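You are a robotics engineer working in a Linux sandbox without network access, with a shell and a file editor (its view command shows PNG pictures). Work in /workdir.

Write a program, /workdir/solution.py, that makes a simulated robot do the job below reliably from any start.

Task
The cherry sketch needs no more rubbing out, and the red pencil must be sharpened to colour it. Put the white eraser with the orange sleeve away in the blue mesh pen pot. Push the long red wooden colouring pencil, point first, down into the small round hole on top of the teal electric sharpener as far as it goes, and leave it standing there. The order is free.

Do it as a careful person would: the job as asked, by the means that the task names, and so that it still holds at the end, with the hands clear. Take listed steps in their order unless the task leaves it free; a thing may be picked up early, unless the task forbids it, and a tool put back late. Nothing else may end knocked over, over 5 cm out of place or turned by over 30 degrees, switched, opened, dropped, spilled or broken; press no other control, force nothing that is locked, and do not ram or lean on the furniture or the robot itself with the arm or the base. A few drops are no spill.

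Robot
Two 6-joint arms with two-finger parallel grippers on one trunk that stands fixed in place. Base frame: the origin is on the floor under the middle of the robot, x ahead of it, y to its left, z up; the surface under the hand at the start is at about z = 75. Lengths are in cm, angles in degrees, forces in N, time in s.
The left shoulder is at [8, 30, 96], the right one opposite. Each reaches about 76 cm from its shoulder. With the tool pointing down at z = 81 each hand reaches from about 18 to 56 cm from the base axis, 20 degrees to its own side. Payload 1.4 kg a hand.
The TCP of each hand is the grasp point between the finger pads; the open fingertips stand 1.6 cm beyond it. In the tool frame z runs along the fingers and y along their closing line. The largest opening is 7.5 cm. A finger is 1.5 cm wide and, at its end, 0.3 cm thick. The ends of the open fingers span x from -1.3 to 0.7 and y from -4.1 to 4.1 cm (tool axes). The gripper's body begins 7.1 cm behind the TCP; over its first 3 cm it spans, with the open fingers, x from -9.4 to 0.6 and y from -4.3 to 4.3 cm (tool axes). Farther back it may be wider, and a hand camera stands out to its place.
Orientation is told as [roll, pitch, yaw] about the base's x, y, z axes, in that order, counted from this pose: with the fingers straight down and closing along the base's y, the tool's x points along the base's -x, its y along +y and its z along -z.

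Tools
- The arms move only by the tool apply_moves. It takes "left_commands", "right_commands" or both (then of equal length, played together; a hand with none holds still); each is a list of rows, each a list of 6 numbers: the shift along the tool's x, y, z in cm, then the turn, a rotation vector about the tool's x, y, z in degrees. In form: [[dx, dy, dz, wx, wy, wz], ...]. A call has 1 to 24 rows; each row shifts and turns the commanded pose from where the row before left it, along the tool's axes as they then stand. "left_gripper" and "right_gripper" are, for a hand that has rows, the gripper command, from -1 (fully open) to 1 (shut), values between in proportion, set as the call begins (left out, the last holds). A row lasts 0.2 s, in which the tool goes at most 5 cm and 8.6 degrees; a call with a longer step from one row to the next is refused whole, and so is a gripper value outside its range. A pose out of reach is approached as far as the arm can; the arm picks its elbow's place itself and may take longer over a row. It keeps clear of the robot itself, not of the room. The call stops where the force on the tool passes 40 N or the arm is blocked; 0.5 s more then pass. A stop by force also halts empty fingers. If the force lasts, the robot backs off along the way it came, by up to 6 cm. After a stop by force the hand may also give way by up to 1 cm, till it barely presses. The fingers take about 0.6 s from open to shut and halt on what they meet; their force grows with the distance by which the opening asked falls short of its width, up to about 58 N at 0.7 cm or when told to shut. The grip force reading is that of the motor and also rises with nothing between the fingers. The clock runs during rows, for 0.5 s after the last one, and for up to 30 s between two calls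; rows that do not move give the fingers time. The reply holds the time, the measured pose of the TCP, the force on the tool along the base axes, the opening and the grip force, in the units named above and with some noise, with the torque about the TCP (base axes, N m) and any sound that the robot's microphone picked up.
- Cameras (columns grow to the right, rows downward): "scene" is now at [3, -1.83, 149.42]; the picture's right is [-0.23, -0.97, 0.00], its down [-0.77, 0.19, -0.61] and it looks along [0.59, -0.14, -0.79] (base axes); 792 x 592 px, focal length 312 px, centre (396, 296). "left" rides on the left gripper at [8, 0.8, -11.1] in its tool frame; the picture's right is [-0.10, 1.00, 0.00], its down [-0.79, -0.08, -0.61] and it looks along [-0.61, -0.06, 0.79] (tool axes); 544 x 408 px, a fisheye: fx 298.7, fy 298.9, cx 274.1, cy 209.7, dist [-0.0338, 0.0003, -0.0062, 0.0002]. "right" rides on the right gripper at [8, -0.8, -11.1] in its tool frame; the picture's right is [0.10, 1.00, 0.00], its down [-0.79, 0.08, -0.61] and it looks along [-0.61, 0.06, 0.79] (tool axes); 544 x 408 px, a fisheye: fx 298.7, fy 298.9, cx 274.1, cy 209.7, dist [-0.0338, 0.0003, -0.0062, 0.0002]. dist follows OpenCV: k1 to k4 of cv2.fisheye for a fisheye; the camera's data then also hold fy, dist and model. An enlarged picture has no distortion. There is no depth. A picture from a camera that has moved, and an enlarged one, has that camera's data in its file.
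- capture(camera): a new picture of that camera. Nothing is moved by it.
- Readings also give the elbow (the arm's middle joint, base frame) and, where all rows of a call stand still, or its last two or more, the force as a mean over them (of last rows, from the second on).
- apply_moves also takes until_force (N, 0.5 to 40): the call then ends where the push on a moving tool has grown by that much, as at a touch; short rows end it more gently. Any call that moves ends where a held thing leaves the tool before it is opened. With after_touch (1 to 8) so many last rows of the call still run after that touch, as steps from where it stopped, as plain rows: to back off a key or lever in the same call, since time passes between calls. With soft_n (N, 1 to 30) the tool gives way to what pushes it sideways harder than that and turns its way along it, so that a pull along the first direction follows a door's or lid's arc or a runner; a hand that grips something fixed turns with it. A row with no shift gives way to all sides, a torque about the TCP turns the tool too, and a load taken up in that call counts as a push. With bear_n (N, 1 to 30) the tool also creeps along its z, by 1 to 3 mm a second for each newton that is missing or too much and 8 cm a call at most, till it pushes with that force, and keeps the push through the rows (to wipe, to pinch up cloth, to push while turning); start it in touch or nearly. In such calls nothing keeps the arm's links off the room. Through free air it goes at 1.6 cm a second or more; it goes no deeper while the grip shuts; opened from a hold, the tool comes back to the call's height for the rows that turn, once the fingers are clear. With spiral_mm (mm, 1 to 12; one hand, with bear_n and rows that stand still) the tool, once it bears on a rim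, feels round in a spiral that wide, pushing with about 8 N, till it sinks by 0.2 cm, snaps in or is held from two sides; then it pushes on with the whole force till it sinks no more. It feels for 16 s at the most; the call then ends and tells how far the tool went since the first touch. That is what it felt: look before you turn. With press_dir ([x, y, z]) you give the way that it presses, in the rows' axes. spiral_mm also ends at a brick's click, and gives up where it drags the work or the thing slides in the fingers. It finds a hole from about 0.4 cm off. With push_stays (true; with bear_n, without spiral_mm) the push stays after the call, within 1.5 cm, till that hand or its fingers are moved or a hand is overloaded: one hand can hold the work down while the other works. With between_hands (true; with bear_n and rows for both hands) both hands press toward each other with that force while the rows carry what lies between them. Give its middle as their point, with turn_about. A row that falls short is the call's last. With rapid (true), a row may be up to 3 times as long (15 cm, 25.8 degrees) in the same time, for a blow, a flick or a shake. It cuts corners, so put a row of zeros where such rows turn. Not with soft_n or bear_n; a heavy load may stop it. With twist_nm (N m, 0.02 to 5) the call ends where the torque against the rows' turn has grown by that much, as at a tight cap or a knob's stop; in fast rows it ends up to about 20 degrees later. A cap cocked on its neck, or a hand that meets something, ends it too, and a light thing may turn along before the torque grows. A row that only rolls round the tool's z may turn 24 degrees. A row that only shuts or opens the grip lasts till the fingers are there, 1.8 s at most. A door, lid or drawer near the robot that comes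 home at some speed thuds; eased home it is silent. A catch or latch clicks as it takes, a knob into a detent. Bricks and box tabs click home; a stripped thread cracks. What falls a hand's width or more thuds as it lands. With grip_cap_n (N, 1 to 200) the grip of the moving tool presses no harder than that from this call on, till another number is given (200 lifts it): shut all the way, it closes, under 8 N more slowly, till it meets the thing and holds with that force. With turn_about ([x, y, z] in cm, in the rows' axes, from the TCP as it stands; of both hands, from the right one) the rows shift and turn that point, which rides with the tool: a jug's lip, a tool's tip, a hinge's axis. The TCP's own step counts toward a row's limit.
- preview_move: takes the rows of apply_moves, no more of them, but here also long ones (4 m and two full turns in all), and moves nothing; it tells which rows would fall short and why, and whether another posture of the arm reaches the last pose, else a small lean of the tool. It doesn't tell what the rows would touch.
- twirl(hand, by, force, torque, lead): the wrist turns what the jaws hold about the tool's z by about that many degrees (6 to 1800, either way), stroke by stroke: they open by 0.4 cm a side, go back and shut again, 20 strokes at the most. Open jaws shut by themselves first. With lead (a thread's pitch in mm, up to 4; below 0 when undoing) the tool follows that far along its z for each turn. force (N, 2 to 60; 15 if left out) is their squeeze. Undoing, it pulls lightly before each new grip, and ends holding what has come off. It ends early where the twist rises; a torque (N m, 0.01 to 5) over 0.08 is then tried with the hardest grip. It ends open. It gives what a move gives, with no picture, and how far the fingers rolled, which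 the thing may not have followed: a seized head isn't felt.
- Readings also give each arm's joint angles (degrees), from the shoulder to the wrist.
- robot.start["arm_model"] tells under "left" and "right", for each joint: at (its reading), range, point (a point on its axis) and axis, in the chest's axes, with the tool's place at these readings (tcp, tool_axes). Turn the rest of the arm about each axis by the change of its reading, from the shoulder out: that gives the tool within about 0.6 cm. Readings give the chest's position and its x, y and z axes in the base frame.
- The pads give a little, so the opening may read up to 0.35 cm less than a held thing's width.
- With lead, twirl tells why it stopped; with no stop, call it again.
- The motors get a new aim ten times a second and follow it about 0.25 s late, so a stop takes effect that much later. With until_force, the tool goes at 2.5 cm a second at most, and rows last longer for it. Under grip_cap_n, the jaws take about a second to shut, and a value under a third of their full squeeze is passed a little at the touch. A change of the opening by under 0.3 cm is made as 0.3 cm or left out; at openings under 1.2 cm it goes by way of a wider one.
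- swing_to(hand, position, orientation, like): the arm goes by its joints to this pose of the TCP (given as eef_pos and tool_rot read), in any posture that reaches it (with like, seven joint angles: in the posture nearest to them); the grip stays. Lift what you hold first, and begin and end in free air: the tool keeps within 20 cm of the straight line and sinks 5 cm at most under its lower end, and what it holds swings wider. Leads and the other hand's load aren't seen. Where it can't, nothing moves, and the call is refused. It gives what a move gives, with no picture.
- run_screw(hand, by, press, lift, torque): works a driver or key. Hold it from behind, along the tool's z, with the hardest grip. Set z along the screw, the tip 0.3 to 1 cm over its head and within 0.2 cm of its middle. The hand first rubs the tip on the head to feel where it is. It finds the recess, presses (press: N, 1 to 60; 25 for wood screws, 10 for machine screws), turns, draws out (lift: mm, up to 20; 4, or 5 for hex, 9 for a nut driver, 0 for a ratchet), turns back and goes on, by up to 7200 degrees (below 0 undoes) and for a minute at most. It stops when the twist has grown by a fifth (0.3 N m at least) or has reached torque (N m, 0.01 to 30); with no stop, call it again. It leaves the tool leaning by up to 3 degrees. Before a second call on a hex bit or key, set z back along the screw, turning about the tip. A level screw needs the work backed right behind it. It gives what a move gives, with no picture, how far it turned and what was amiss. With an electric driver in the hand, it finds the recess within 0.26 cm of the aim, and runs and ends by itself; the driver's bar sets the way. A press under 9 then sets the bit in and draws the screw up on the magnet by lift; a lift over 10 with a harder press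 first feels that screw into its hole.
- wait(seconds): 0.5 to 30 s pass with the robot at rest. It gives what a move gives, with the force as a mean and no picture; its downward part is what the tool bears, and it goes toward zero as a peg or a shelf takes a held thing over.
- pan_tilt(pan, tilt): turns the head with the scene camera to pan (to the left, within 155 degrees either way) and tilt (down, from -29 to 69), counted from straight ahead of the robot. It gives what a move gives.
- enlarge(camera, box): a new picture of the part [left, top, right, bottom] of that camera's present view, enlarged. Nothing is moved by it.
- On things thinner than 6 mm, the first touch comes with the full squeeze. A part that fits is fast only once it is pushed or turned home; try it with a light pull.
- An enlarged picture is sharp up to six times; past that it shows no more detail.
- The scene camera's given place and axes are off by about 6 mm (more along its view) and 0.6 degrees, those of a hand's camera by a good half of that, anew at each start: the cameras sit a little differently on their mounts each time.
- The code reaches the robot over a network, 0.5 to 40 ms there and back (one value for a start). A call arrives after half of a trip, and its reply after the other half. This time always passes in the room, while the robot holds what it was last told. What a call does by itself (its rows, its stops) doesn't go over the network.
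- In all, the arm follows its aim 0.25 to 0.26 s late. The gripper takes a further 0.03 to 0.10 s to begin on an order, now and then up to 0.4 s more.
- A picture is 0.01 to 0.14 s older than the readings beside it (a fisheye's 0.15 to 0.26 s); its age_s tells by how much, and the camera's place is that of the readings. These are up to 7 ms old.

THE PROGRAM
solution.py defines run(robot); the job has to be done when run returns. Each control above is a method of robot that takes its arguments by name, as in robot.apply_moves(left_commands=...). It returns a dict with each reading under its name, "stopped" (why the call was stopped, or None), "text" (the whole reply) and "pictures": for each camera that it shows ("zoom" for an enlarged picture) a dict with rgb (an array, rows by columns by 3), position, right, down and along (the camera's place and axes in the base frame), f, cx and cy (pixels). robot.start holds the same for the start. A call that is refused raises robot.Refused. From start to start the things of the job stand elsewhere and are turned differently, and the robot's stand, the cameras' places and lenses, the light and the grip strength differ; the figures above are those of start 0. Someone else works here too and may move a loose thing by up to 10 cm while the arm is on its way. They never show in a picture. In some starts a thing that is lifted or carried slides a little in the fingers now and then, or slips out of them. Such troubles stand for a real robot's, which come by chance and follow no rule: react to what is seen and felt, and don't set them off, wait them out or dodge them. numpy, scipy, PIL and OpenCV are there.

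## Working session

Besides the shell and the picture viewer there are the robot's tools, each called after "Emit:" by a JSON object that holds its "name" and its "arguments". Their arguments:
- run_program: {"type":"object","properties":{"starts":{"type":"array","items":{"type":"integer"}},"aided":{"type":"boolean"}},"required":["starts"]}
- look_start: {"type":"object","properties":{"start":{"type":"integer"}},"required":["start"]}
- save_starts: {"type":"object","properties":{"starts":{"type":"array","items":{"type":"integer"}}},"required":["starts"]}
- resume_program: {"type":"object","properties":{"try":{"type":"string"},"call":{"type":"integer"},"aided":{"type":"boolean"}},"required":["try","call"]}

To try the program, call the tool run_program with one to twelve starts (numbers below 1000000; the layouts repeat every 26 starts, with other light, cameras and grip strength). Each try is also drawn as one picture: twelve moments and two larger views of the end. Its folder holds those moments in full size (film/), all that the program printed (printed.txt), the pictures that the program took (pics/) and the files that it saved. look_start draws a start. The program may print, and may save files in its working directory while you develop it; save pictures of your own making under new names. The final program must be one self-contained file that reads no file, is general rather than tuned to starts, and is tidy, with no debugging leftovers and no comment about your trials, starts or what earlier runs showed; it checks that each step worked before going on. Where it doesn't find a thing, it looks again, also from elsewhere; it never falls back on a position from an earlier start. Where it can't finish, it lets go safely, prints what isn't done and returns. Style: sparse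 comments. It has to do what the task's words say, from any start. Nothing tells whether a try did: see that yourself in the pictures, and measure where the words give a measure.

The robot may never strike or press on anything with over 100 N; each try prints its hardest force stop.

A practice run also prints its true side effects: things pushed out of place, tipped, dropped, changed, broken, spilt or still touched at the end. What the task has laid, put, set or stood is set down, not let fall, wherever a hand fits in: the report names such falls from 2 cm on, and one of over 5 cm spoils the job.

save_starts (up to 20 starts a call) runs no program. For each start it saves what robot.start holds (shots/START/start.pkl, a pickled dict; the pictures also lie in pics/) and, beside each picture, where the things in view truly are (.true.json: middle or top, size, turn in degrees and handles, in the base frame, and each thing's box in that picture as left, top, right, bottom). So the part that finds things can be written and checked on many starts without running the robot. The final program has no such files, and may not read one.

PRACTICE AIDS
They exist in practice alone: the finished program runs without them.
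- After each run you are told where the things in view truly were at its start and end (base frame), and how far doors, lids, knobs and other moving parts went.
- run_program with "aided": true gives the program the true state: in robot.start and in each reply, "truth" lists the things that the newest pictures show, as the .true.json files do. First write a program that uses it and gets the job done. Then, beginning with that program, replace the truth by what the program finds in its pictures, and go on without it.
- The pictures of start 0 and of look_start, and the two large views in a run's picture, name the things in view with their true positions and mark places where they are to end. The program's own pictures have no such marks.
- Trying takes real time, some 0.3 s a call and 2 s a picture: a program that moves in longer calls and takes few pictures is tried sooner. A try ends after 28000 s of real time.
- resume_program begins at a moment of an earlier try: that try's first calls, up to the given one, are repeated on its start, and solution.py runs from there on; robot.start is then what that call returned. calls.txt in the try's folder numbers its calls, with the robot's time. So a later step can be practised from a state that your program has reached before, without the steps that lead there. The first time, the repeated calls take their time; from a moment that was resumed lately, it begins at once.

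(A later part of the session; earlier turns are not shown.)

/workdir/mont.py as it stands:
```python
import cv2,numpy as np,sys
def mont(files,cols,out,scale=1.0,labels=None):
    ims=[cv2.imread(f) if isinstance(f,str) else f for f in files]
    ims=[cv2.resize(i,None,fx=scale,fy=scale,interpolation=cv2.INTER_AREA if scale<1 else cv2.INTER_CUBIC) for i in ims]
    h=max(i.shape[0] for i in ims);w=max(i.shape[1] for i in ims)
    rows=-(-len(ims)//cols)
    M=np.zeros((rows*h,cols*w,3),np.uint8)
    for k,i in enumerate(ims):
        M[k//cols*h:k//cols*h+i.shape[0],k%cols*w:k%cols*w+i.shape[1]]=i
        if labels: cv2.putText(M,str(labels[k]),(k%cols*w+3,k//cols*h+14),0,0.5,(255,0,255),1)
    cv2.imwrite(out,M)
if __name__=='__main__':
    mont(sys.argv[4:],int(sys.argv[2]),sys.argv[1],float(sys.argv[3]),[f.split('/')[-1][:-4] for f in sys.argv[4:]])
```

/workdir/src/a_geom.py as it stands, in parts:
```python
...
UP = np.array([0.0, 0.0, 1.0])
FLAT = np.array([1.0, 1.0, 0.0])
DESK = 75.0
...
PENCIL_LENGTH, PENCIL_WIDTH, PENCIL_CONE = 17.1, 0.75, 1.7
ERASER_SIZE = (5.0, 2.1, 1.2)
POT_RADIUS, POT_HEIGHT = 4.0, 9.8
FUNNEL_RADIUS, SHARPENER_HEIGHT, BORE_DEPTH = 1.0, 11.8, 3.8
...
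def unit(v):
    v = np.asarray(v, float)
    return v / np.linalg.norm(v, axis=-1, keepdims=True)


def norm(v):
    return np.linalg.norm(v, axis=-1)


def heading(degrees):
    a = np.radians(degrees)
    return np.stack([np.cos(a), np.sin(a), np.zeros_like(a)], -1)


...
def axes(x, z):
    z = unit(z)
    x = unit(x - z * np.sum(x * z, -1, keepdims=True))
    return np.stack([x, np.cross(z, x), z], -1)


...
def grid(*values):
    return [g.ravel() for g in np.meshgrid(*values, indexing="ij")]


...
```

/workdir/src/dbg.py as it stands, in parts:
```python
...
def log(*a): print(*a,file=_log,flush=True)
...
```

View /workdir/v/a.png

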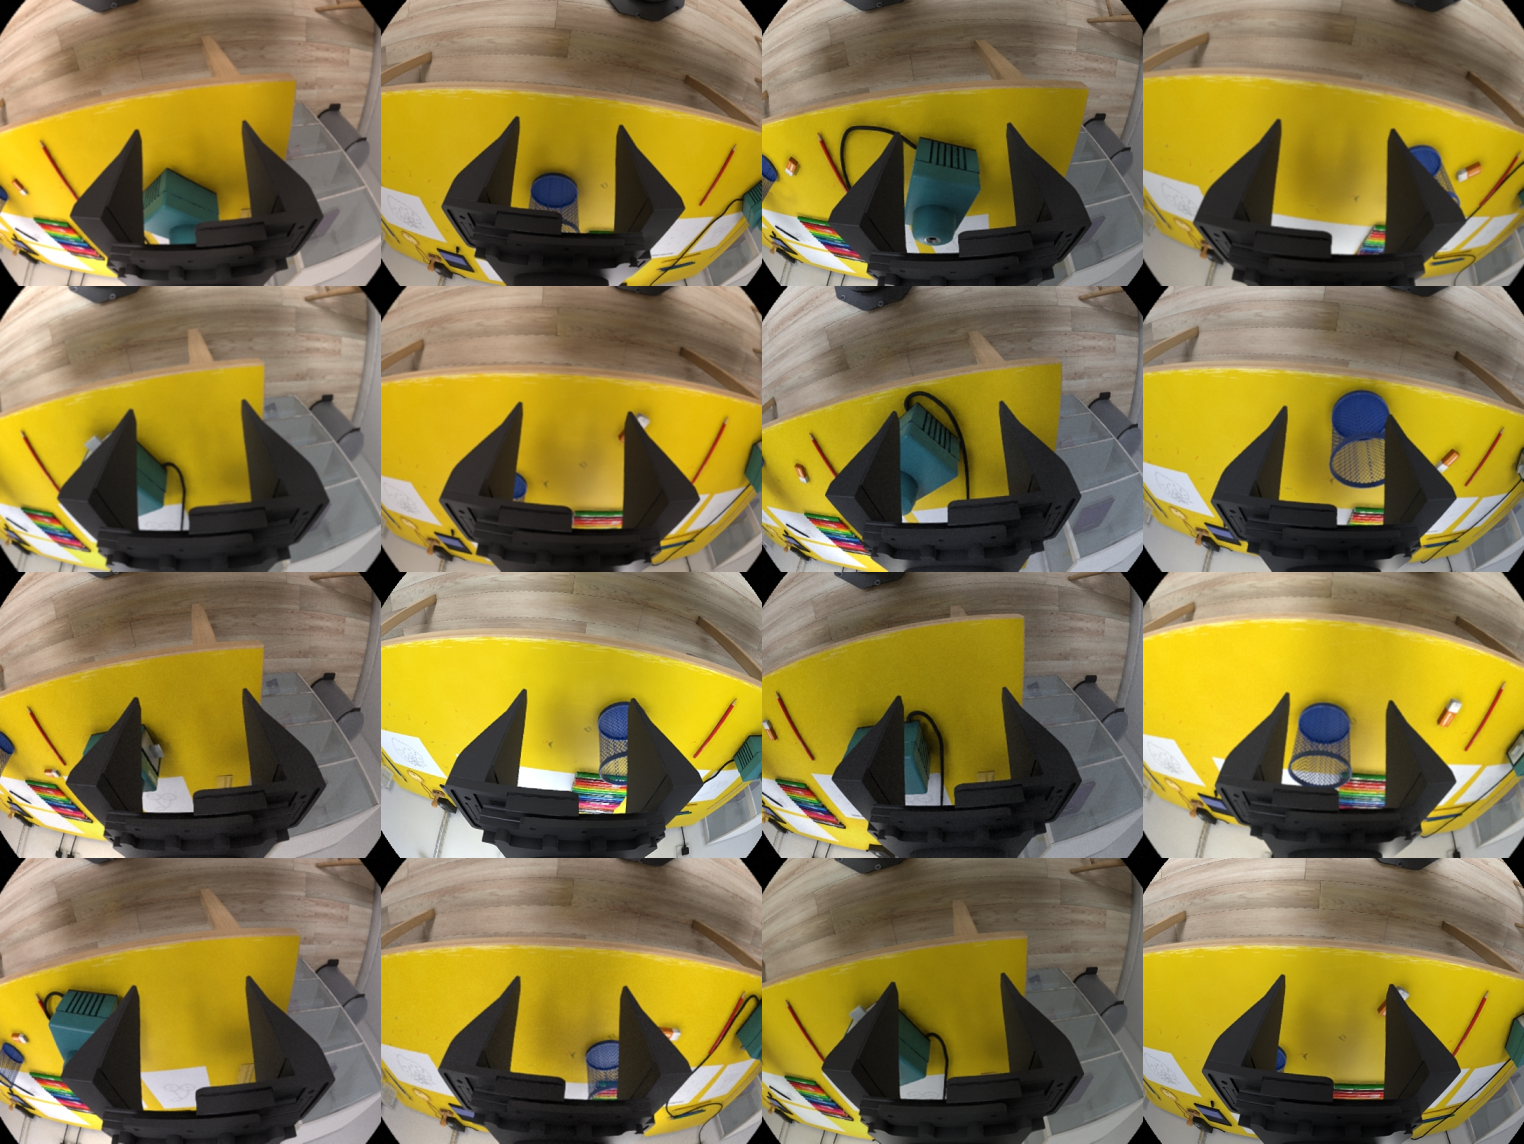

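```bash
cd /workdir; cat > src/b_see.py <<'E'


# ---------------------------------------------------------------- seeing

Pencil = namedtuple("Pencil", "point forward")
Eraser = namedtuple("Eraser", "centre along size")
Sharpener = namedtuple("Sharpener", "mouth facing")
Shaft = namedtuple("Shaft", "ends width seen wood")

SLEEVE_LENGTH = 3.6
PAINTED_LENGTH = PENCIL_LENGTH - PENCIL_CONE


def camera_axes(picture):
    return np.array([picture["right"], picture["down"], picture["along"]])


def project(picture, points):
    d = (points - picture["position"]) @ camera_axes(picture).T
    if picture.get("model") == "fisheye":
        off = np.maximum(np.hypot(d[..., 0], d[..., 1]), 1e-9)
        t = np.arctan2(off, d[..., 2])
        scale = t * np.polyval([*picture["dist"][::-1], 1], t * t) / off
    else:
        scale = 1 / np.maximum(d[..., 2], 1e-3)
    focal = np.array([picture["f"], picture.get("fy", picture["f"])])
    return d[..., :2] * scale[..., None] * focal + [picture["cx"] - 0.5, picture["cy"] - 0.5]


def sample(picture, image, points):
    """The values of an image of this picture where the points appear; zero outside it."""
    uv = np.clip(project(picture, points), -9, 9999).astype(np.float32)
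    flat = uv if uv.ndim == 3 else uv[None]
    values = cv2.remap(image, flat[..., 0], flat[..., 1], cv2.INTER_LINEAR)
    return values if uv.ndim == 3 else values[0]


def disc(diameter):
    size = 2 * int(diameter / 2) + 1
    return cv2.getStructuringElement(cv2.MORPH_ELLIPSE, (size, size))


def opened(mask, diameter):
    return cv2.morphologyEx(mask.astype(np.uint8), cv2.MORPH_OPEN, disc(diameter)) > 0


def closed(mask, diameter):
    return cv2.morphologyEx(mask.astype(np.uint8), cv2.MORPH_CLOSE, disc(diameter)) > 0


def pixels_per_cm(picture, point):
    return picture["f"] / norm(point - picture["position"])


def ring(centre, radius, count=72):
    return centre + radius * heading(np.arange(count) * 360.0 / count)


class Colours:
    """Masks of the colours that matter in an RGB image."""

    def __init__(self, rgb):
        smooth = cv2.GaussianBlur(rgb.astype(np.float32) / 255, (0, 0), 0.8)
        hue, sat, val = cv2.split(cv2.cvtColor(smooth, cv2.COLOR_RGB2HSV))
        hue[hue > 300] -= 360

        def tint(low, high, least_sat, least_val):
            return (hue > low) & (hue < high) & (sat > least_sat) & (val > least_val)

        self.red = tint(-14, 16, 0.42, 0.13)
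        self.orange = tint(12, 36, 0.55, 0.16)
        self.wood = tint(12, 44, 0.2, 0.25) & (sat < 0.68)
        self.yellow = tint(38, 66, 0.68, 0.2)
        self.teal = tint(140, 207, 0.26, 0.1)
        self.blue = tint(208, 250, 0.36, 0.12)
        self.white = (sat < 0.3) & (val > 0.42)
        self.dark = (val < 0.3) & (sat < 0.55)


class Plan(Colours):
    """A picture redrawn to scale on a plane; columns run along e1 and rows along e2."""

    def __init__(self, picture, centre, half, cell, e1=X, e2=Y):
        self.picture, self.centre, self.cell, self.e1, self.e2 = picture, centre, cell, e1, e2
        self.u, self.v = (np.arange(-int(h / cell), int(h / cell) + 1) * cell for h in half)
        self.points = self.place(*np.meshgrid(self.u, self.v))
        super().__init__(sample(picture, picture["rgb"], self.points))

    def place(self, u, v):
        return self.centre + np.multiply.outer(u, self.e1) + np.multiply.outer(v, self.e2)

    def pattern(self, rule, reach):
        """A filter kernel that holds rule(distance from its middle), scaled to sum to one."""
        steps = np.arange(-int(reach / self.cell), int(reach / self.cell) + 1) * self.cell
        kernel = rule(np.hypot(*np.meshgrid(steps, steps))).astype(np.float32)
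        return kernel / kernel.sum()

    def share(self, mask, inner, outer):
        """For each cell, the share of the mask between two distances from it."""
        kernel = self.pattern(lambda r: (r >= inner) & (r <= outer), outer)
        return cv2.filter2D(mask.astype(np.float32), -1, kernel, borderType=cv2.BORDER_CONSTANT)

    def peaks(self, score, least, apart, most=4):
        score, found = score.copy(), []
        while len(found) < most and score.max() > least:
            found.append(self.points[np.unravel_index(score.argmax(), score.shape)])
            score[norm(self.points - found[-1]) < apart] = -1
        return found


def climb(score, start, steps, rounds=5):
    """Pattern search for the highest score, halving the steps each round."""
    best, steps = np.array(start, float), np.array(steps, float)
    top = score(best)
    for _ in range(rounds):
        for _ in range(12):
            tries = [best + sign * step for step in np.diag(steps) for sign in (1, -1)]
            scores = [score(t) for t in tries]
            if max(scores) <= top:
                break
            best, top = tries[int(np.argmax(scores))], max(scores)
        steps /= 2
    return best, top


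def trace_shaft(picture, centre, along, across):
    """Follows a thin red band from near centre and returns its ends, or None."""
    for _ in range(3):
        strip = Plan(picture, centre, (19, 1.4), 0.05, along, across)
        red = closed(strip.red, 5)
        core = red[np.abs(strip.v) < 0.26].mean(0) > 0.5
        columns = np.nonzero(core)[0]
        if len(columns) < 30:
            return None
        runs = np.split(columns, np.nonzero(np.diff(columns) > 1)[0] + 1)
        runs = [run for run in runs if len(run) > 9]
        chains = [np.concatenate(runs[i:j + 1]) for i in range(len(runs)) for j in range(i, len(runs))
                  if (runs[j][-1] - runs[i][0]) * strip.cell < PAINTED_LENGTH + 2.5 or i == j]
        if not chains:
            return None
        labels = np.cumsum(np.diff(red, axis=0, prepend=False), axis=0) * red
        band = (labels == labels[np.abs(strip.v) < 0.26].max(0)) & red
        widths = band.sum(0) * strip.cell
        thin = (widths > 0.4) & (widths < 1.1)
        columns = max(chains, key=lambda c: thin[c].sum() - 0.15 * (c[-1] - c[0]))
        good = columns[thin[columns]]
        if len(good) < 30:
            return None
        middles = (band[:, good] * strip.v[:, None]).sum(0) / band[:, good].sum(0)
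        line = least_squares(lambda k: k[0] + k[1] * strip.u[good] - middles, [0.0, 0.0],
                             loss="cauchy", f_scale=0.04).x
        ends = strip.place(strip.u[columns[[0, -1]]], line[0] + line[1] * strip.u[columns[[0, -1]]])
        normal = np.cross(along, across)
        centre, along = ends.mean(0), unit(ends[1] - ends[0])
        across = np.cross(normal, along)
    wood = []
    for end, outward in ((ends[0], -along), (ends[1], along)):
        beyond = Plan(picture, end + 0.65 * outward, (0.4, 0.15), 0.05, outward, across)
        wood.append(beyond.wood.mean() - 0.5 * (beyond.yellow | beyond.white).mean())
    order = np.argsort(wood)[::-1]
    straight = np.abs(line[0] + line[1] * strip.u[good] - middles) < 0.12
    return Shaft(ends[order], np.median(widths[good]), straight.sum() * strip.cell, np.array(wood)[order])


def find_shafts(plan, directions=np.arange(180.0)):
    """Thin red bands in a plan, the longest first. The end that shows more bare wood comes first."""
    red = closed(plan.red, 0.25 / plan.cell)
    rows, columns = np.nonzero(red & ~opened(red, 1.15 / plan.cell))
    uv = np.stack([plan.u[columns], plan.v[rows]], -1)[::max(1, len(rows) // 6000)]
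    normals = heading(directions + 90)[:, :2]
    profile = np.r_[[-0.5] * 5, [0.0] * 2, [1.0] * 7, [0.0] * 2, [-0.5] * 5]
    shafts = []
    for _ in range(5):
        if len(uv) < 20:
            break
        offsets = uv @ normals.T
        bins = np.round((offsets - offsets.min()) / 0.1).astype(int) + 10
        votes = np.array([np.convolve(np.bincount(b, minlength=bins.max() + 11), profile, "same") for b in bins.T])
        k, peak = np.unravel_index(votes.argmax(), votes.shape)
        near = np.abs(bins[:, k] - peak)
        if not (near <= 3).any():
            break
        middle = np.median(uv[near <= 3] @ [normals[k, 1], -normals[k, 0]])
        across = normals[k, 0] * plan.e1 + normals[k, 1] * plan.e2
        along = normals[k, 1] * plan.e1 - normals[k, 0] * plan.e2
        centre = plan.centre + across * (offsets.min() + (peak - 10) * 0.1) + along * middle
        shaft = trace_shaft(plan.picture, centre, along, across)
        if shaft:
            shafts.append(shaft)
        uv = uv[near > 6]
    return sorted(shafts, key=lambda s: -s.seen)


def pencil_of(shaft):
    forward = unit(shaft.ends[0] - shaft.ends[1])
    return Pencil(shaft.ends[0] + PENCIL_CONE * forward, forward)


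def box_corners(centre, along, size):
    signs = np.array(grid(*[(-0.5, 0.5)] * 3)).T
    return centre + (signs * size) @ np.array([along, np.cross(UP, along), UP])


def outline(picture, corners, origin, shape):
    """The share of each pixel of a crop that a convex solid covers."""
    hull = cv2.convexHull(np.round((project(picture, corners) - origin) * 16).astype(np.int32))
    return cv2.fillConvexPoly(np.zeros(shape, np.uint8), hull, 255, cv2.LINE_AA, 4) / np.float32(255)


def eraser_spots(plan):
    """Places in a plan where an orange patch of about the sleeve's size lies."""
    orange = opened(closed(plan.orange, 0.35 / plan.cell), 0.8 / plan.cell)
    count, labels, stats, _ = cv2.connectedComponentsWithStats(orange.astype(np.uint8))
    areas = stats[:, cv2.CC_STAT_AREA] * plan.cell ** 2
    kept = sorted((k for k in range(1, count) if 2 < areas[k] < 60), key=lambda k: abs(np.log(areas[k] / 10)))
    return [plan.points[labels == k].mean(0) for k in kept]


def fit_eraser(picture, spot, sizes, height_doubt):
    """Fits the eraser's shape to the orange patch at spot. Returns it with the quality of the match."""
    density = pixels_per_cm(picture, spot)
    shrink = min(1.0, 22 / density)
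    rgb = cv2.resize(picture["rgb"], None, fx=shrink, fy=shrink, interpolation=cv2.INTER_AREA)
    picture = dict(picture, **{k: picture[k] * shrink for k in ("f", "fy", "cx", "cy") if k in picture})
    density *= shrink
    reach = int(5.5 * density)
    middle = project(picture, spot).round()
    origin = middle - reach
    shape = (2 * reach + 1,) * 2
    colours = Colours(cv2.warpAffine(rgb, np.float32([[1, 0, -origin[0]], [0, 1, -origin[1]]]), shape))
    orange = opened(closed(colours.orange, 0.45 * density), 0.4 * density).astype(np.float32)
    known = 1 - cv2.dilate(colours.dark.astype(np.uint8), disc(3)).astype(np.float32)
    sight = unit(spot - picture["position"])
    moves = axes(UP, sight).T

    def parts(k, size):
        sleeve, along = spot + UP * (size[2] - ERASER_SIZE[2]) / 2 + k[:3] @ moves, heading(k[3])
        bare = sleeve + along * size[0] / 2
        cover = outline(picture, box_corners(sleeve, along, (SLEEVE_LENGTH, *size[1:])), origin, shape)
        end = outline(picture, box_corners(bare, along, (size[0] - SLEEVE_LENGTH, *size[1:])), origin, shape)
        if (picture["position"] - sleeve) @ along > SLEEVE_LENGTH / 2:
            return sleeve, cover * (1 - end), end
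        return sleeve, cover, end * (1 - cover)

    def match(k, size):
        sleeve, cover, end = parts(k, size)
        both = (cover * orange * known).sum()
        overlap = both / max(((cover + orange) * known).sum() - both, 1)
        white = (end * colours.white).sum() / max((end * known).sum(), 20)
        return overlap + 0.1 * white - 0.02 * ((sleeve[2] - DESK - size[2] / 2) / height_doubt) ** 2

    starts = [(np.array([0, 0, 0, yaw]), size) for size in sizes for yaw in np.arange(0, 360, 20.0)]
    fits = [(*climb(lambda k: match(k, size), k, (0.4, 0.4, 0.4, 8), 1), size) for k, size in starts]
    fits = [(*climb(lambda k: match(k, size), k, (0.2, 0.2, 0.4, 4), 4), size)
            for k, _, size in sorted(fits, key=lambda f: -f[1])[:3]]
    k, quality, size = max(fits, key=lambda f: f[1])
    along = heading(k[3])
    return Eraser(parts(k, size)[0] + along * (size[0] - SLEEVE_LENGTH) / 2, along, size), quality


def find_pot(picture, centre, half, height_doubt=0.2):
    """The middle of the pot's rim near centre, or None."""
    level = centre * FLAT + UP * (DESK + POT_HEIGHT - 0.3)
    density = pixels_per_cm(picture, level)
    colours = Colours(picture["rgb"])
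    solid = opened(colours.blue, 0.22 * density).astype(np.float32)
    solid = cv2.GaussianBlur(solid, (0, 0), max(0.14 * density, 0.6))
    plan = Plan(picture, level, half, 0.12)
    blue = sample(picture, solid, plan.points)
    rim = POT_RADIUS - 0.15
    rough = plan.share(blue, rim - 0.25, rim + 0.25) - 0.5 * plan.share(blue, rim + 0.8, rim + 1.2) \
        - 0.5 * plan.share(blue, rim - 1.4, rim - 0.9)
    best, best_score = None, 0.55
    for spot in plan.peaks(rough, 0.12, 1.5):
        moves = axes(UP, spot - picture["position"]).T

        def score(k):
            c = spot + k @ moves
            return sample(picture, solid, ring(c, rim, 120)).mean() - 0.02 * ((c[2] - level[2]) / height_doubt) ** 2

        k, on_rim = climb(score, np.zeros(3), (0.2, 0.2, 0.4))
        found = spot + k @ moves
        floor = np.vstack([ring(found - UP * (POT_HEIGHT - 0.7), r, 24) for r in (2.5, 3.5)])
        filled = sample(picture, colours.blue.astype(np.float32), floor).mean()
        around = sample(picture, solid, ring(found, rim + 1.0)).mean()
        if on_rim > 0.3 and on_rim + 0.5 * filled - 0.5 * around > best_score:
            best, best_score = found + 0.3 * UP, on_rim + 0.5 * filled - 0.5 * around
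    return best


def find_mouth(picture, centre, half):
    """The middle of the funnel, a round island in the teal, on the level of the sharpener's top; or None."""
    plan = Plan(picture, centre * FLAT + UP * (DESK + SHARPENER_HEIGHT), half, 0.1)
    score = plan.share(plan.teal, 1.2, 1.6) - plan.share(plan.teal, 0, 0.8) - plan.share(plan.yellow, 0, 0.8)
    for spot in plan.peaks(score, 0.45, 2.0):
        for _ in range(2):
            edge = funnel_edge(picture, spot)
            if len(edge) < 30:
                break
            fit = least_squares(lambda k: norm(edge[:, :2] - k[:2]) - k[2], [*spot[:2], FUNNEL_RADIUS],
                                loss="cauchy", f_scale=0.05)
            spot = np.r_[fit.x[:2], spot[2]]
        else:
            if abs(fit.x[2] / FUNNEL_RADIUS - 1) < 0.25 and (np.abs(fit.fun) < 0.15).sum() > 36:
                return spot
    return None


def funnel_edge(picture, spot):
    """Points at which the teal begins, going outward from spot."""
    radii = np.arange(0.4, 1.7, 0.02)
    spokes = heading(np.arange(0, 360, 5.0))
    rgb = sample(picture, picture["rgb"], spot + radii[:, None, None] * spokes)
    colours = Colours(rgb)
    teal = cv2.blur(colours.teal.astype(np.float32), (1, 7))
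    first = (teal > 0.5).argmax(0)
    found = (teal > 0.95).any(0) & (first > 0) & ~colours.red.any(0)
    return (spot + radii[first, None] * spokes)[found]


def fit_sharpener(picture, mouth):
    """The way the sharpener faces, from its teal outline."""
    shape = picture["rgb"].shape[:2]
    teal = closed(Colours(picture["rgb"]).teal, pixels_per_cm(picture, mouth)).astype(np.float32)
    turret = outline(picture, np.vstack([ring(mouth - UP * 0.5, 2.6), ring(mouth - UP * 3, 3.0)]), 0, shape)

    def overlap(facing):
        body = box_corners(mouth * FLAT - 1.8 * facing + UP * (DESK + 4.4), facing, (11, 8.4, 8.2))
        return (np.maximum(outline(picture, body, 0, shape), turret) * (teal - 0.5)).sum()

    return Sharpener(mouth, max(heading(np.arange(0, 360, 5.0)), key=overlap))
E
sed -i '/^Sharpener = namedtuple/,+2d' src/c_rig.py; head -8 src/c_rig.py
cat > dev.py <<'E'
import json,glob,time,os
exec(open('/workdir/src/a_geom.py').read());exec(open('/workdir/src/b_see.py').read())
from mont import mont
np.set_printoptions(precision=2,suppress=True,linewidth=200)
def load(f):
    f=glob.glob(f+'*.png')[0] if not f.endswith('.png') else f
    pic={a:(np.array(b) if isinstance(b,list) else b) for a,b in json.load(open(f[:-4]+'.json')).items()}
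    pic['rgb']=cv2.imread(f)[...,::-1].copy();return pic
def draw(pic,lines=(),dots=(),im=None):
    im=pic['rgb'][...,::-1].copy() if im is None else im
    for l in lines: cv2.polylines(im,[np.round(project(pic,np.array(l))*16).astype(np.int32)],False,(0,255,0),1,cv2.LINE_AA,4)
    for d in dots: cv2.circle(im,tuple(np.round(project(pic,np.array(d))).astype(int).tolist()),2,(255,0,255),-1)
    return im
def boxlines(e):
    c=box_corners(e.centre,e.along,e.size);return [c[[0,1,3,2,0,4,5,7,6,4]],c[[1,5]],c[[3,7]],c[[2,6]]]
def shot_truth(s):
    T={}
    for c in ('left','right','scene'):
        for t in json.load(open(f'shots/{s}/pics/000_{c}.true.json'))['things']: T[t['name']]=t
    return T
E
cat > t1.py <<'E'
from dev import *
out=[];R='runs/003_start6/pics/';Q='runs/006_start6/pics/'
for f in (R+'001',Q+'018',Q+'010',Q+'013','runs/005_start2/pics/005','runs/005_start0/pics/005','runs/005_start2/pics/013'):
    try: p=load(f)
    except Exception: print('no',f);continue
    t=time.time();pl=Plan(p,np.array([50,-5,75.6]),(15,15),.08);im=draw(p)
    for s in eraser_spots(pl)[:1]:
        e,q=fit_eraser(p,s,[ERASER_SIZE,(5,1.2,2.1)],1.0);print(f,s,e,q,time.time()-t);draw(p,boxlines(e),im=im)
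    t=time.time()
    for s in find_shafts(Plan(p,np.array([50,3,75.4]),(15,15),.08)): print('   ',s.ends.ravel(),s[1:],time.time()-t);draw(p,[s.ends],[pencil_of(s).point],im=im)
    out.append(im)
for f in (R+'002',R+'000_right','runs/005_start2/pics/021','runs/005_start2/pics/022'):
    try: p=load(f)
    except Exception: print('no',f);continue
    t=time.time();c=find_pot(p,np.array([45,-20,80.]),(12,12),1);print(f,c,time.time()-t);out.append(draw(p,[ring(c,4)]) if c is not None else draw(p))
for f in (R+'004',Q+'051',Q+'053'):
    p=load(f);t=time.time();m=find_mouth(p,np.array([55,17,80.]),(8,8));print(f,m,time.time()-t)
    if m is None: out.append(draw(p));continue
    e=funnel_edge(p,m);s=fit_sharpener(p,m);print(np.median(norm(e-m)),np.degrees(np.arctan2(s.facing[1],s.facing[0])),time.time()-t)
    out.append(draw(p,[ring(m,1)]+boxlines(Eraser(m*FLAT-1.8*s.facing+UP*79.4,s.facing,(11,8.4,8.2)))+[ring(m-UP*.5,2.6),ring(m-UP*3,3)]))
mont(out,4,'v/a.png',.7)
E
ls runs/005_start2/pics/*.png | tr '\n' ' '; python3 t1.py
```

```text
# ---------------------------------------------------------------- moving

class Room:
    """What is known to stand on the desk."""

    def __init__(self):
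runs/005_start2/pics/000_left.png runs/005_start2/pics/000_right.png runs/005_start2/pics/000_scene.png runs/005_start2/pics/004_right.png runs/005_start2/pics/012_right.png runs/005_start2/pics/017_right.png runs/005_start2/pics/020_right.png runs/005_start2/pics/021_zoom.png runs/005_start2/pics/027_right.png runs/005_start2/pics/028_zoom.png runs/005_start2/pics/031_right.png runs/005_start2/pics/032_zoom.png runs/003_start6/pics/001 [49.62 -3.34 75.6 ] Eraser(centre=array([50.51, -2.95, 75.09]), along=array([0.81, 0.59, 0.  ]), size=(5.0, 2.1, 1.2)) 0.8152703548238116 1.559335708618164
    [41.47  4.73 75.4  56.67  4.75 75.4 ] (np.float64(0.65), np.float64(14.15), array([ 0. , -0.5])) 0.07891297340393066
runs/006_start6/pics/018 [49.61 -3.37 75.6 ] Eraser(centre=array([50.49, -2.97, 75.09]), along=array([0.8, 0.6, 0. ]), size=(5.0, 2.1, 1.2)) 0.8233971974254692 1.4620516300201416
runs/006_start6/pics/010 [50.07 -3.91 75.6 ] Eraser(centre=array([52.61, -4.17, 74.03]), along=array([0.81, 0.58, 0.  ]), size=(5.0, 2.1, 1.2)) 0.806070802491039 1.4825401306152344
    [41.61  4.16 75.4  53.96  3.95 75.4 ] (np.float64(0.65), np.float64(11.05), array([1.  , 0.34])) 0.07367920875549316
runs/006_start6/pics/013 [49.84 -3.91 75.6 ] Eraser(centre=array([52.75, -4.28, 74.26]), along=array([0.82, 0.57, 0.  ]), size=(5.0, 2.1, 1.2)) 0.8134765715148681 1.6710081100463867
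    [41.6   4.03 75.4  52.7   3.85 75.4 ] (np.float64(0.65), np.float64(10.8), array([1.  , 0.29])) 0.09295034408569336
no runs/005_start2/pics/005
no runs/005_start0/pics/005
no runs/005_start2/pics/013
runs/003_start6/pics/002 [ 41.7  -15.07  85.61] 0.08481264114379883
runs/003_start6/pics/000_right [ 43.12 -16.87  84.71] 0.08777523040771484
runs/005_start2/pics/021 [ 48.35 -25.61  85.3 ] 0.07566618919372559
no runs/005_start2/pics/022
runs/003_start6/pics/004 [57.13 19.25 86.8 ] 0.02702188491821289
1.0200000000000002 14.999999999999998 0.21274948120117188
runs/006_start6/pics/051 [57.67 21.33 86.8 ] 0.025012731552124023
1.14 20.0 0.12325549125671387
runs/006_start6/pics/053 [57.13 19.26 86.8 ] 0.02387714385986328
1.0200000000000018 14.999999999999998 0.16985678672790527
```

```bash
cd /workdir && cat src/a_geom.py
```

```text
"""Puts the eraser in the pen pot and stands the red pencil in the sharpener.

Lengths are in cm. A pose is a pair (TCP position, matrix whose columns are the tool's axes).
"""
from collections import namedtuple

import cv2
import numpy as np
from scipy.optimize import least_squares
from scipy.spatial.distance import cdist
from scipy.spatial.transform import Rotation

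SIDE = {"left": 1, "right": -1}
OTHER = {"left": "right", "right": "left"}
UP = np.array([0.0, 0.0, 1.0])
FLAT = np.array([1.0, 1.0, 0.0])
DESK = 75.0
FINGERTIP = np.array([0.0, 0.0, 1.6])
FULL_OPENING = 7.5

PENCIL_LENGTH, PENCIL_WIDTH, PENCIL_CONE = 17.1, 0.75, 1.7
ERASER_SIZE = (5.0, 2.1, 1.2)
POT_RADIUS, POT_HEIGHT = 4.0, 9.8
FUNNEL_RADIUS, SHARPENER_HEIGHT, BORE_DEPTH = 1.0, 11.8, 3.8


class Trouble(Exception):
    """A step did not work and has to be tried anew."""


# ---------------------------------------------------------------- geometry

def unit(v):
    v = np.asarray(v, float)
    return v / np.linalg.norm(v, axis=-1, keepdims=True)


def norm(v):
    return np.linalg.norm(v, axis=-1)


def heading(degrees):
    a = np.radians(degrees)
    return np.stack([np.cos(a), np.sin(a), np.zeros_like(a)], -1)


def turn(axis, degrees):
    return Rotation.from_rotvec(np.asarray(axis) * np.radians(degrees)[..., None]).as_matrix()


def turn_between(a, b):
    return Rotation.align_vectors([b], [a])[0].as_matrix()


def angle(a, b):
    return np.degrees(np.arccos(np.clip(np.sum(unit(a) * unit(b), -1), -1, 1)))


def turn_size(a, b):
    return np.degrees(Rotation.from_matrix(a.T @ b).magnitude())


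def axes(x, z):
    z = unit(z)
    x = unit(x - z * np.sum(x * z, -1, keepdims=True))
    return np.stack([x, np.cross(z, x), z], -1)


def leaning(camera_side, lean):
    """Tool axes with a level closing line, the fingers leaning away from the camera's side."""
    a = np.radians(lean)[..., None]
    return axes(camera_side * np.cos(a) - UP * np.sin(a), -UP * np.cos(a) - camera_side * np.sin(a))


def grid(*values):
    return [g.ravel() for g in np.meshgrid(*values, indexing="ij")]


def carried(axes_, vectors):
    return np.einsum("...ij,...j->...i", axes_, vectors)


# ---------------------------------------------------------------- arm model

X, Y, Z = np.eye(3)
JOINT_LOW = np.array([-145.0, -88, 2, -88, -88, -118])
JOINT_HIGH = np.array([145.0, 118, 175, 88, 88, 118])
UPPER_ARM, FOREARM, WRIST_LINK = 26.4, np.array([-6.0, 0, 24.5]), 7.4
WRIST_TO_TCP = np.array([4.4, 0, 16.63])


def shoulder(hand):
    return np.array([6.0, 30.0 * SIDE[hand], 96.0])


def chain(hand, q):
    """The TCP pose at joint angles q, and the centres of balls that cover the arm's links."""
    r = turn(Z, q[..., 0])
    root = shoulder(hand) + 2 * r[..., 0]
    r = r @ turn(Y, q[..., 1])
    elbow = root + UPPER_ARM * r[..., 2]
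    r = r @ turn(Y, q[..., 2])
    pitch = elbow + r @ FOREARM
    r = r @ turn(Y, q[..., 3])
    wrist = pitch + WRIST_LINK * r[..., 2]
    balls = [elbow + (pitch - elbow) * t for t in (0, 0.25, 0.5, 0.75, 1)] + [wrist, wrist - 6 * r[..., 0]]
    r = r @ turn(X, q[..., 4]) @ turn(Z, q[..., 5])
    return wrist + r @ WRIST_TO_TCP, r, np.stack(balls, -2)


def joints(hand, p, r):
    """Joint angles for poses, and the degrees to spare before a limit or the stretched elbow."""
    w = p - r @ WRIST_TO_TCP - shoulder(hand)
    yaw = np.degrees(np.arctan2(w[..., 1], w[..., 0]))
    m = turn(Z, -yaw) @ r
    pitch = (np.arctan2(m[..., 0, 2], m[..., 2, 2]) + 1) % (2 * np.pi) - 1
    out = np.hypot(w[..., 0], w[..., 1]) - 2 - WRIST_LINK * np.sin(pitch)
    high = w[..., 2] - WRIST_LINK * np.cos(pitch)
    fore = norm(FOREARM)
    cos = (out ** 2 + high ** 2 - UPPER_ARM ** 2 - fore ** 2) / (2 * UPPER_ARM * fore)
    bend = np.arccos(np.clip(cos, -1, 1))
    lift = np.arctan2(out, high) - np.arctan2(fore * np.sin(bend), UPPER_ARM + fore * np.cos(bend))
    elbow = bend + np.arctan2(-FOREARM[0], FOREARM[2])
    rest = [lift, elbow, pitch - lift - elbow, -np.arcsin(np.clip(m[..., 1, 2], -1, 1)),
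            np.arctan2(m[..., 1, 0], m[..., 1, 1])]
    q = np.stack([yaw, *np.degrees(rest)], -1)
    spare = np.minimum(q - JOINT_LOW, JOINT_HIGH - q).min(-1)
    spare = np.minimum(spare, 78 - np.abs(q[..., 4]))
    return q, np.minimum(spare, 0.6 * (np.degrees(bend) - 10))


def hand_balls(hand, opening):
    """Rows of x, y, z and radius in the tool frame. The first FINGER_BALLS rows are the fingers."""
    balls = []
    for depth in (0.2, 1, 2, 3, 4, 5, 6, 7.5):
        radius = min(0.15 + 0.025 * depth + 0.02 * depth ** 2, 1.35)
        back = -0.7 - 0.85 * depth if depth < 7 else -9.4
        balls += [[x, side * (opening / 2 + radius), FINGERTIP[2] - depth, radius]
                  for x in np.linspace(0.6 - radius, back + radius, 4) for side in (-1, 1)]
    balls += [[x, y, -8.6, 1.8] for x in (-8, -4.4, -0.8) for y in (-3, 0, 3)]
    balls += [[-4.4, 0, z, 3.2] for z in (-11.5, -14.5)]
    balls += [[x, 0.4 * SIDE[hand], -12.2, 0.8] for x in (0, 2, 4, 6)]
    return np.array(balls + [[8.5, 0.8 * SIDE[hand], -11.8, 1.5]])


FINGER_BALLS = 64
LINK_RADII = np.array([6.0, 4.5, 4, 4, 4.5, 4, 4])


def arm_balls(hand, q, opening, load=None):
    """Centres and radii of the balls of hand, links and load in the base frame."""
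    p, r, links = chain(hand, q)
    balls = hand_balls(hand, opening)
    if load is not None:
        balls = np.vstack([balls, load])
    centres = p[..., None, :] + np.einsum("...ij,kj->...ki", r, balls[:, :3])
    return np.concatenate([centres, links], -2), np.concatenate([balls[:, 3], LINK_RADII])


def ball_gap(a, b):
    return (cdist(a[0], b[0]) - a[1][:, None] - b[1]).min()


def outside(*excess):
    """Distance to a solid, given how far a point lies beyond each of its faces."""
    e = np.stack(excess, -1)
    return norm(np.maximum(e, 0)) + np.minimum(e.max(-1), 0)


def drum_distance(points, centre, radius, height):
    return outside(norm((points - centre) * FLAT) - radius, points[..., 2] - DESK - height)
```

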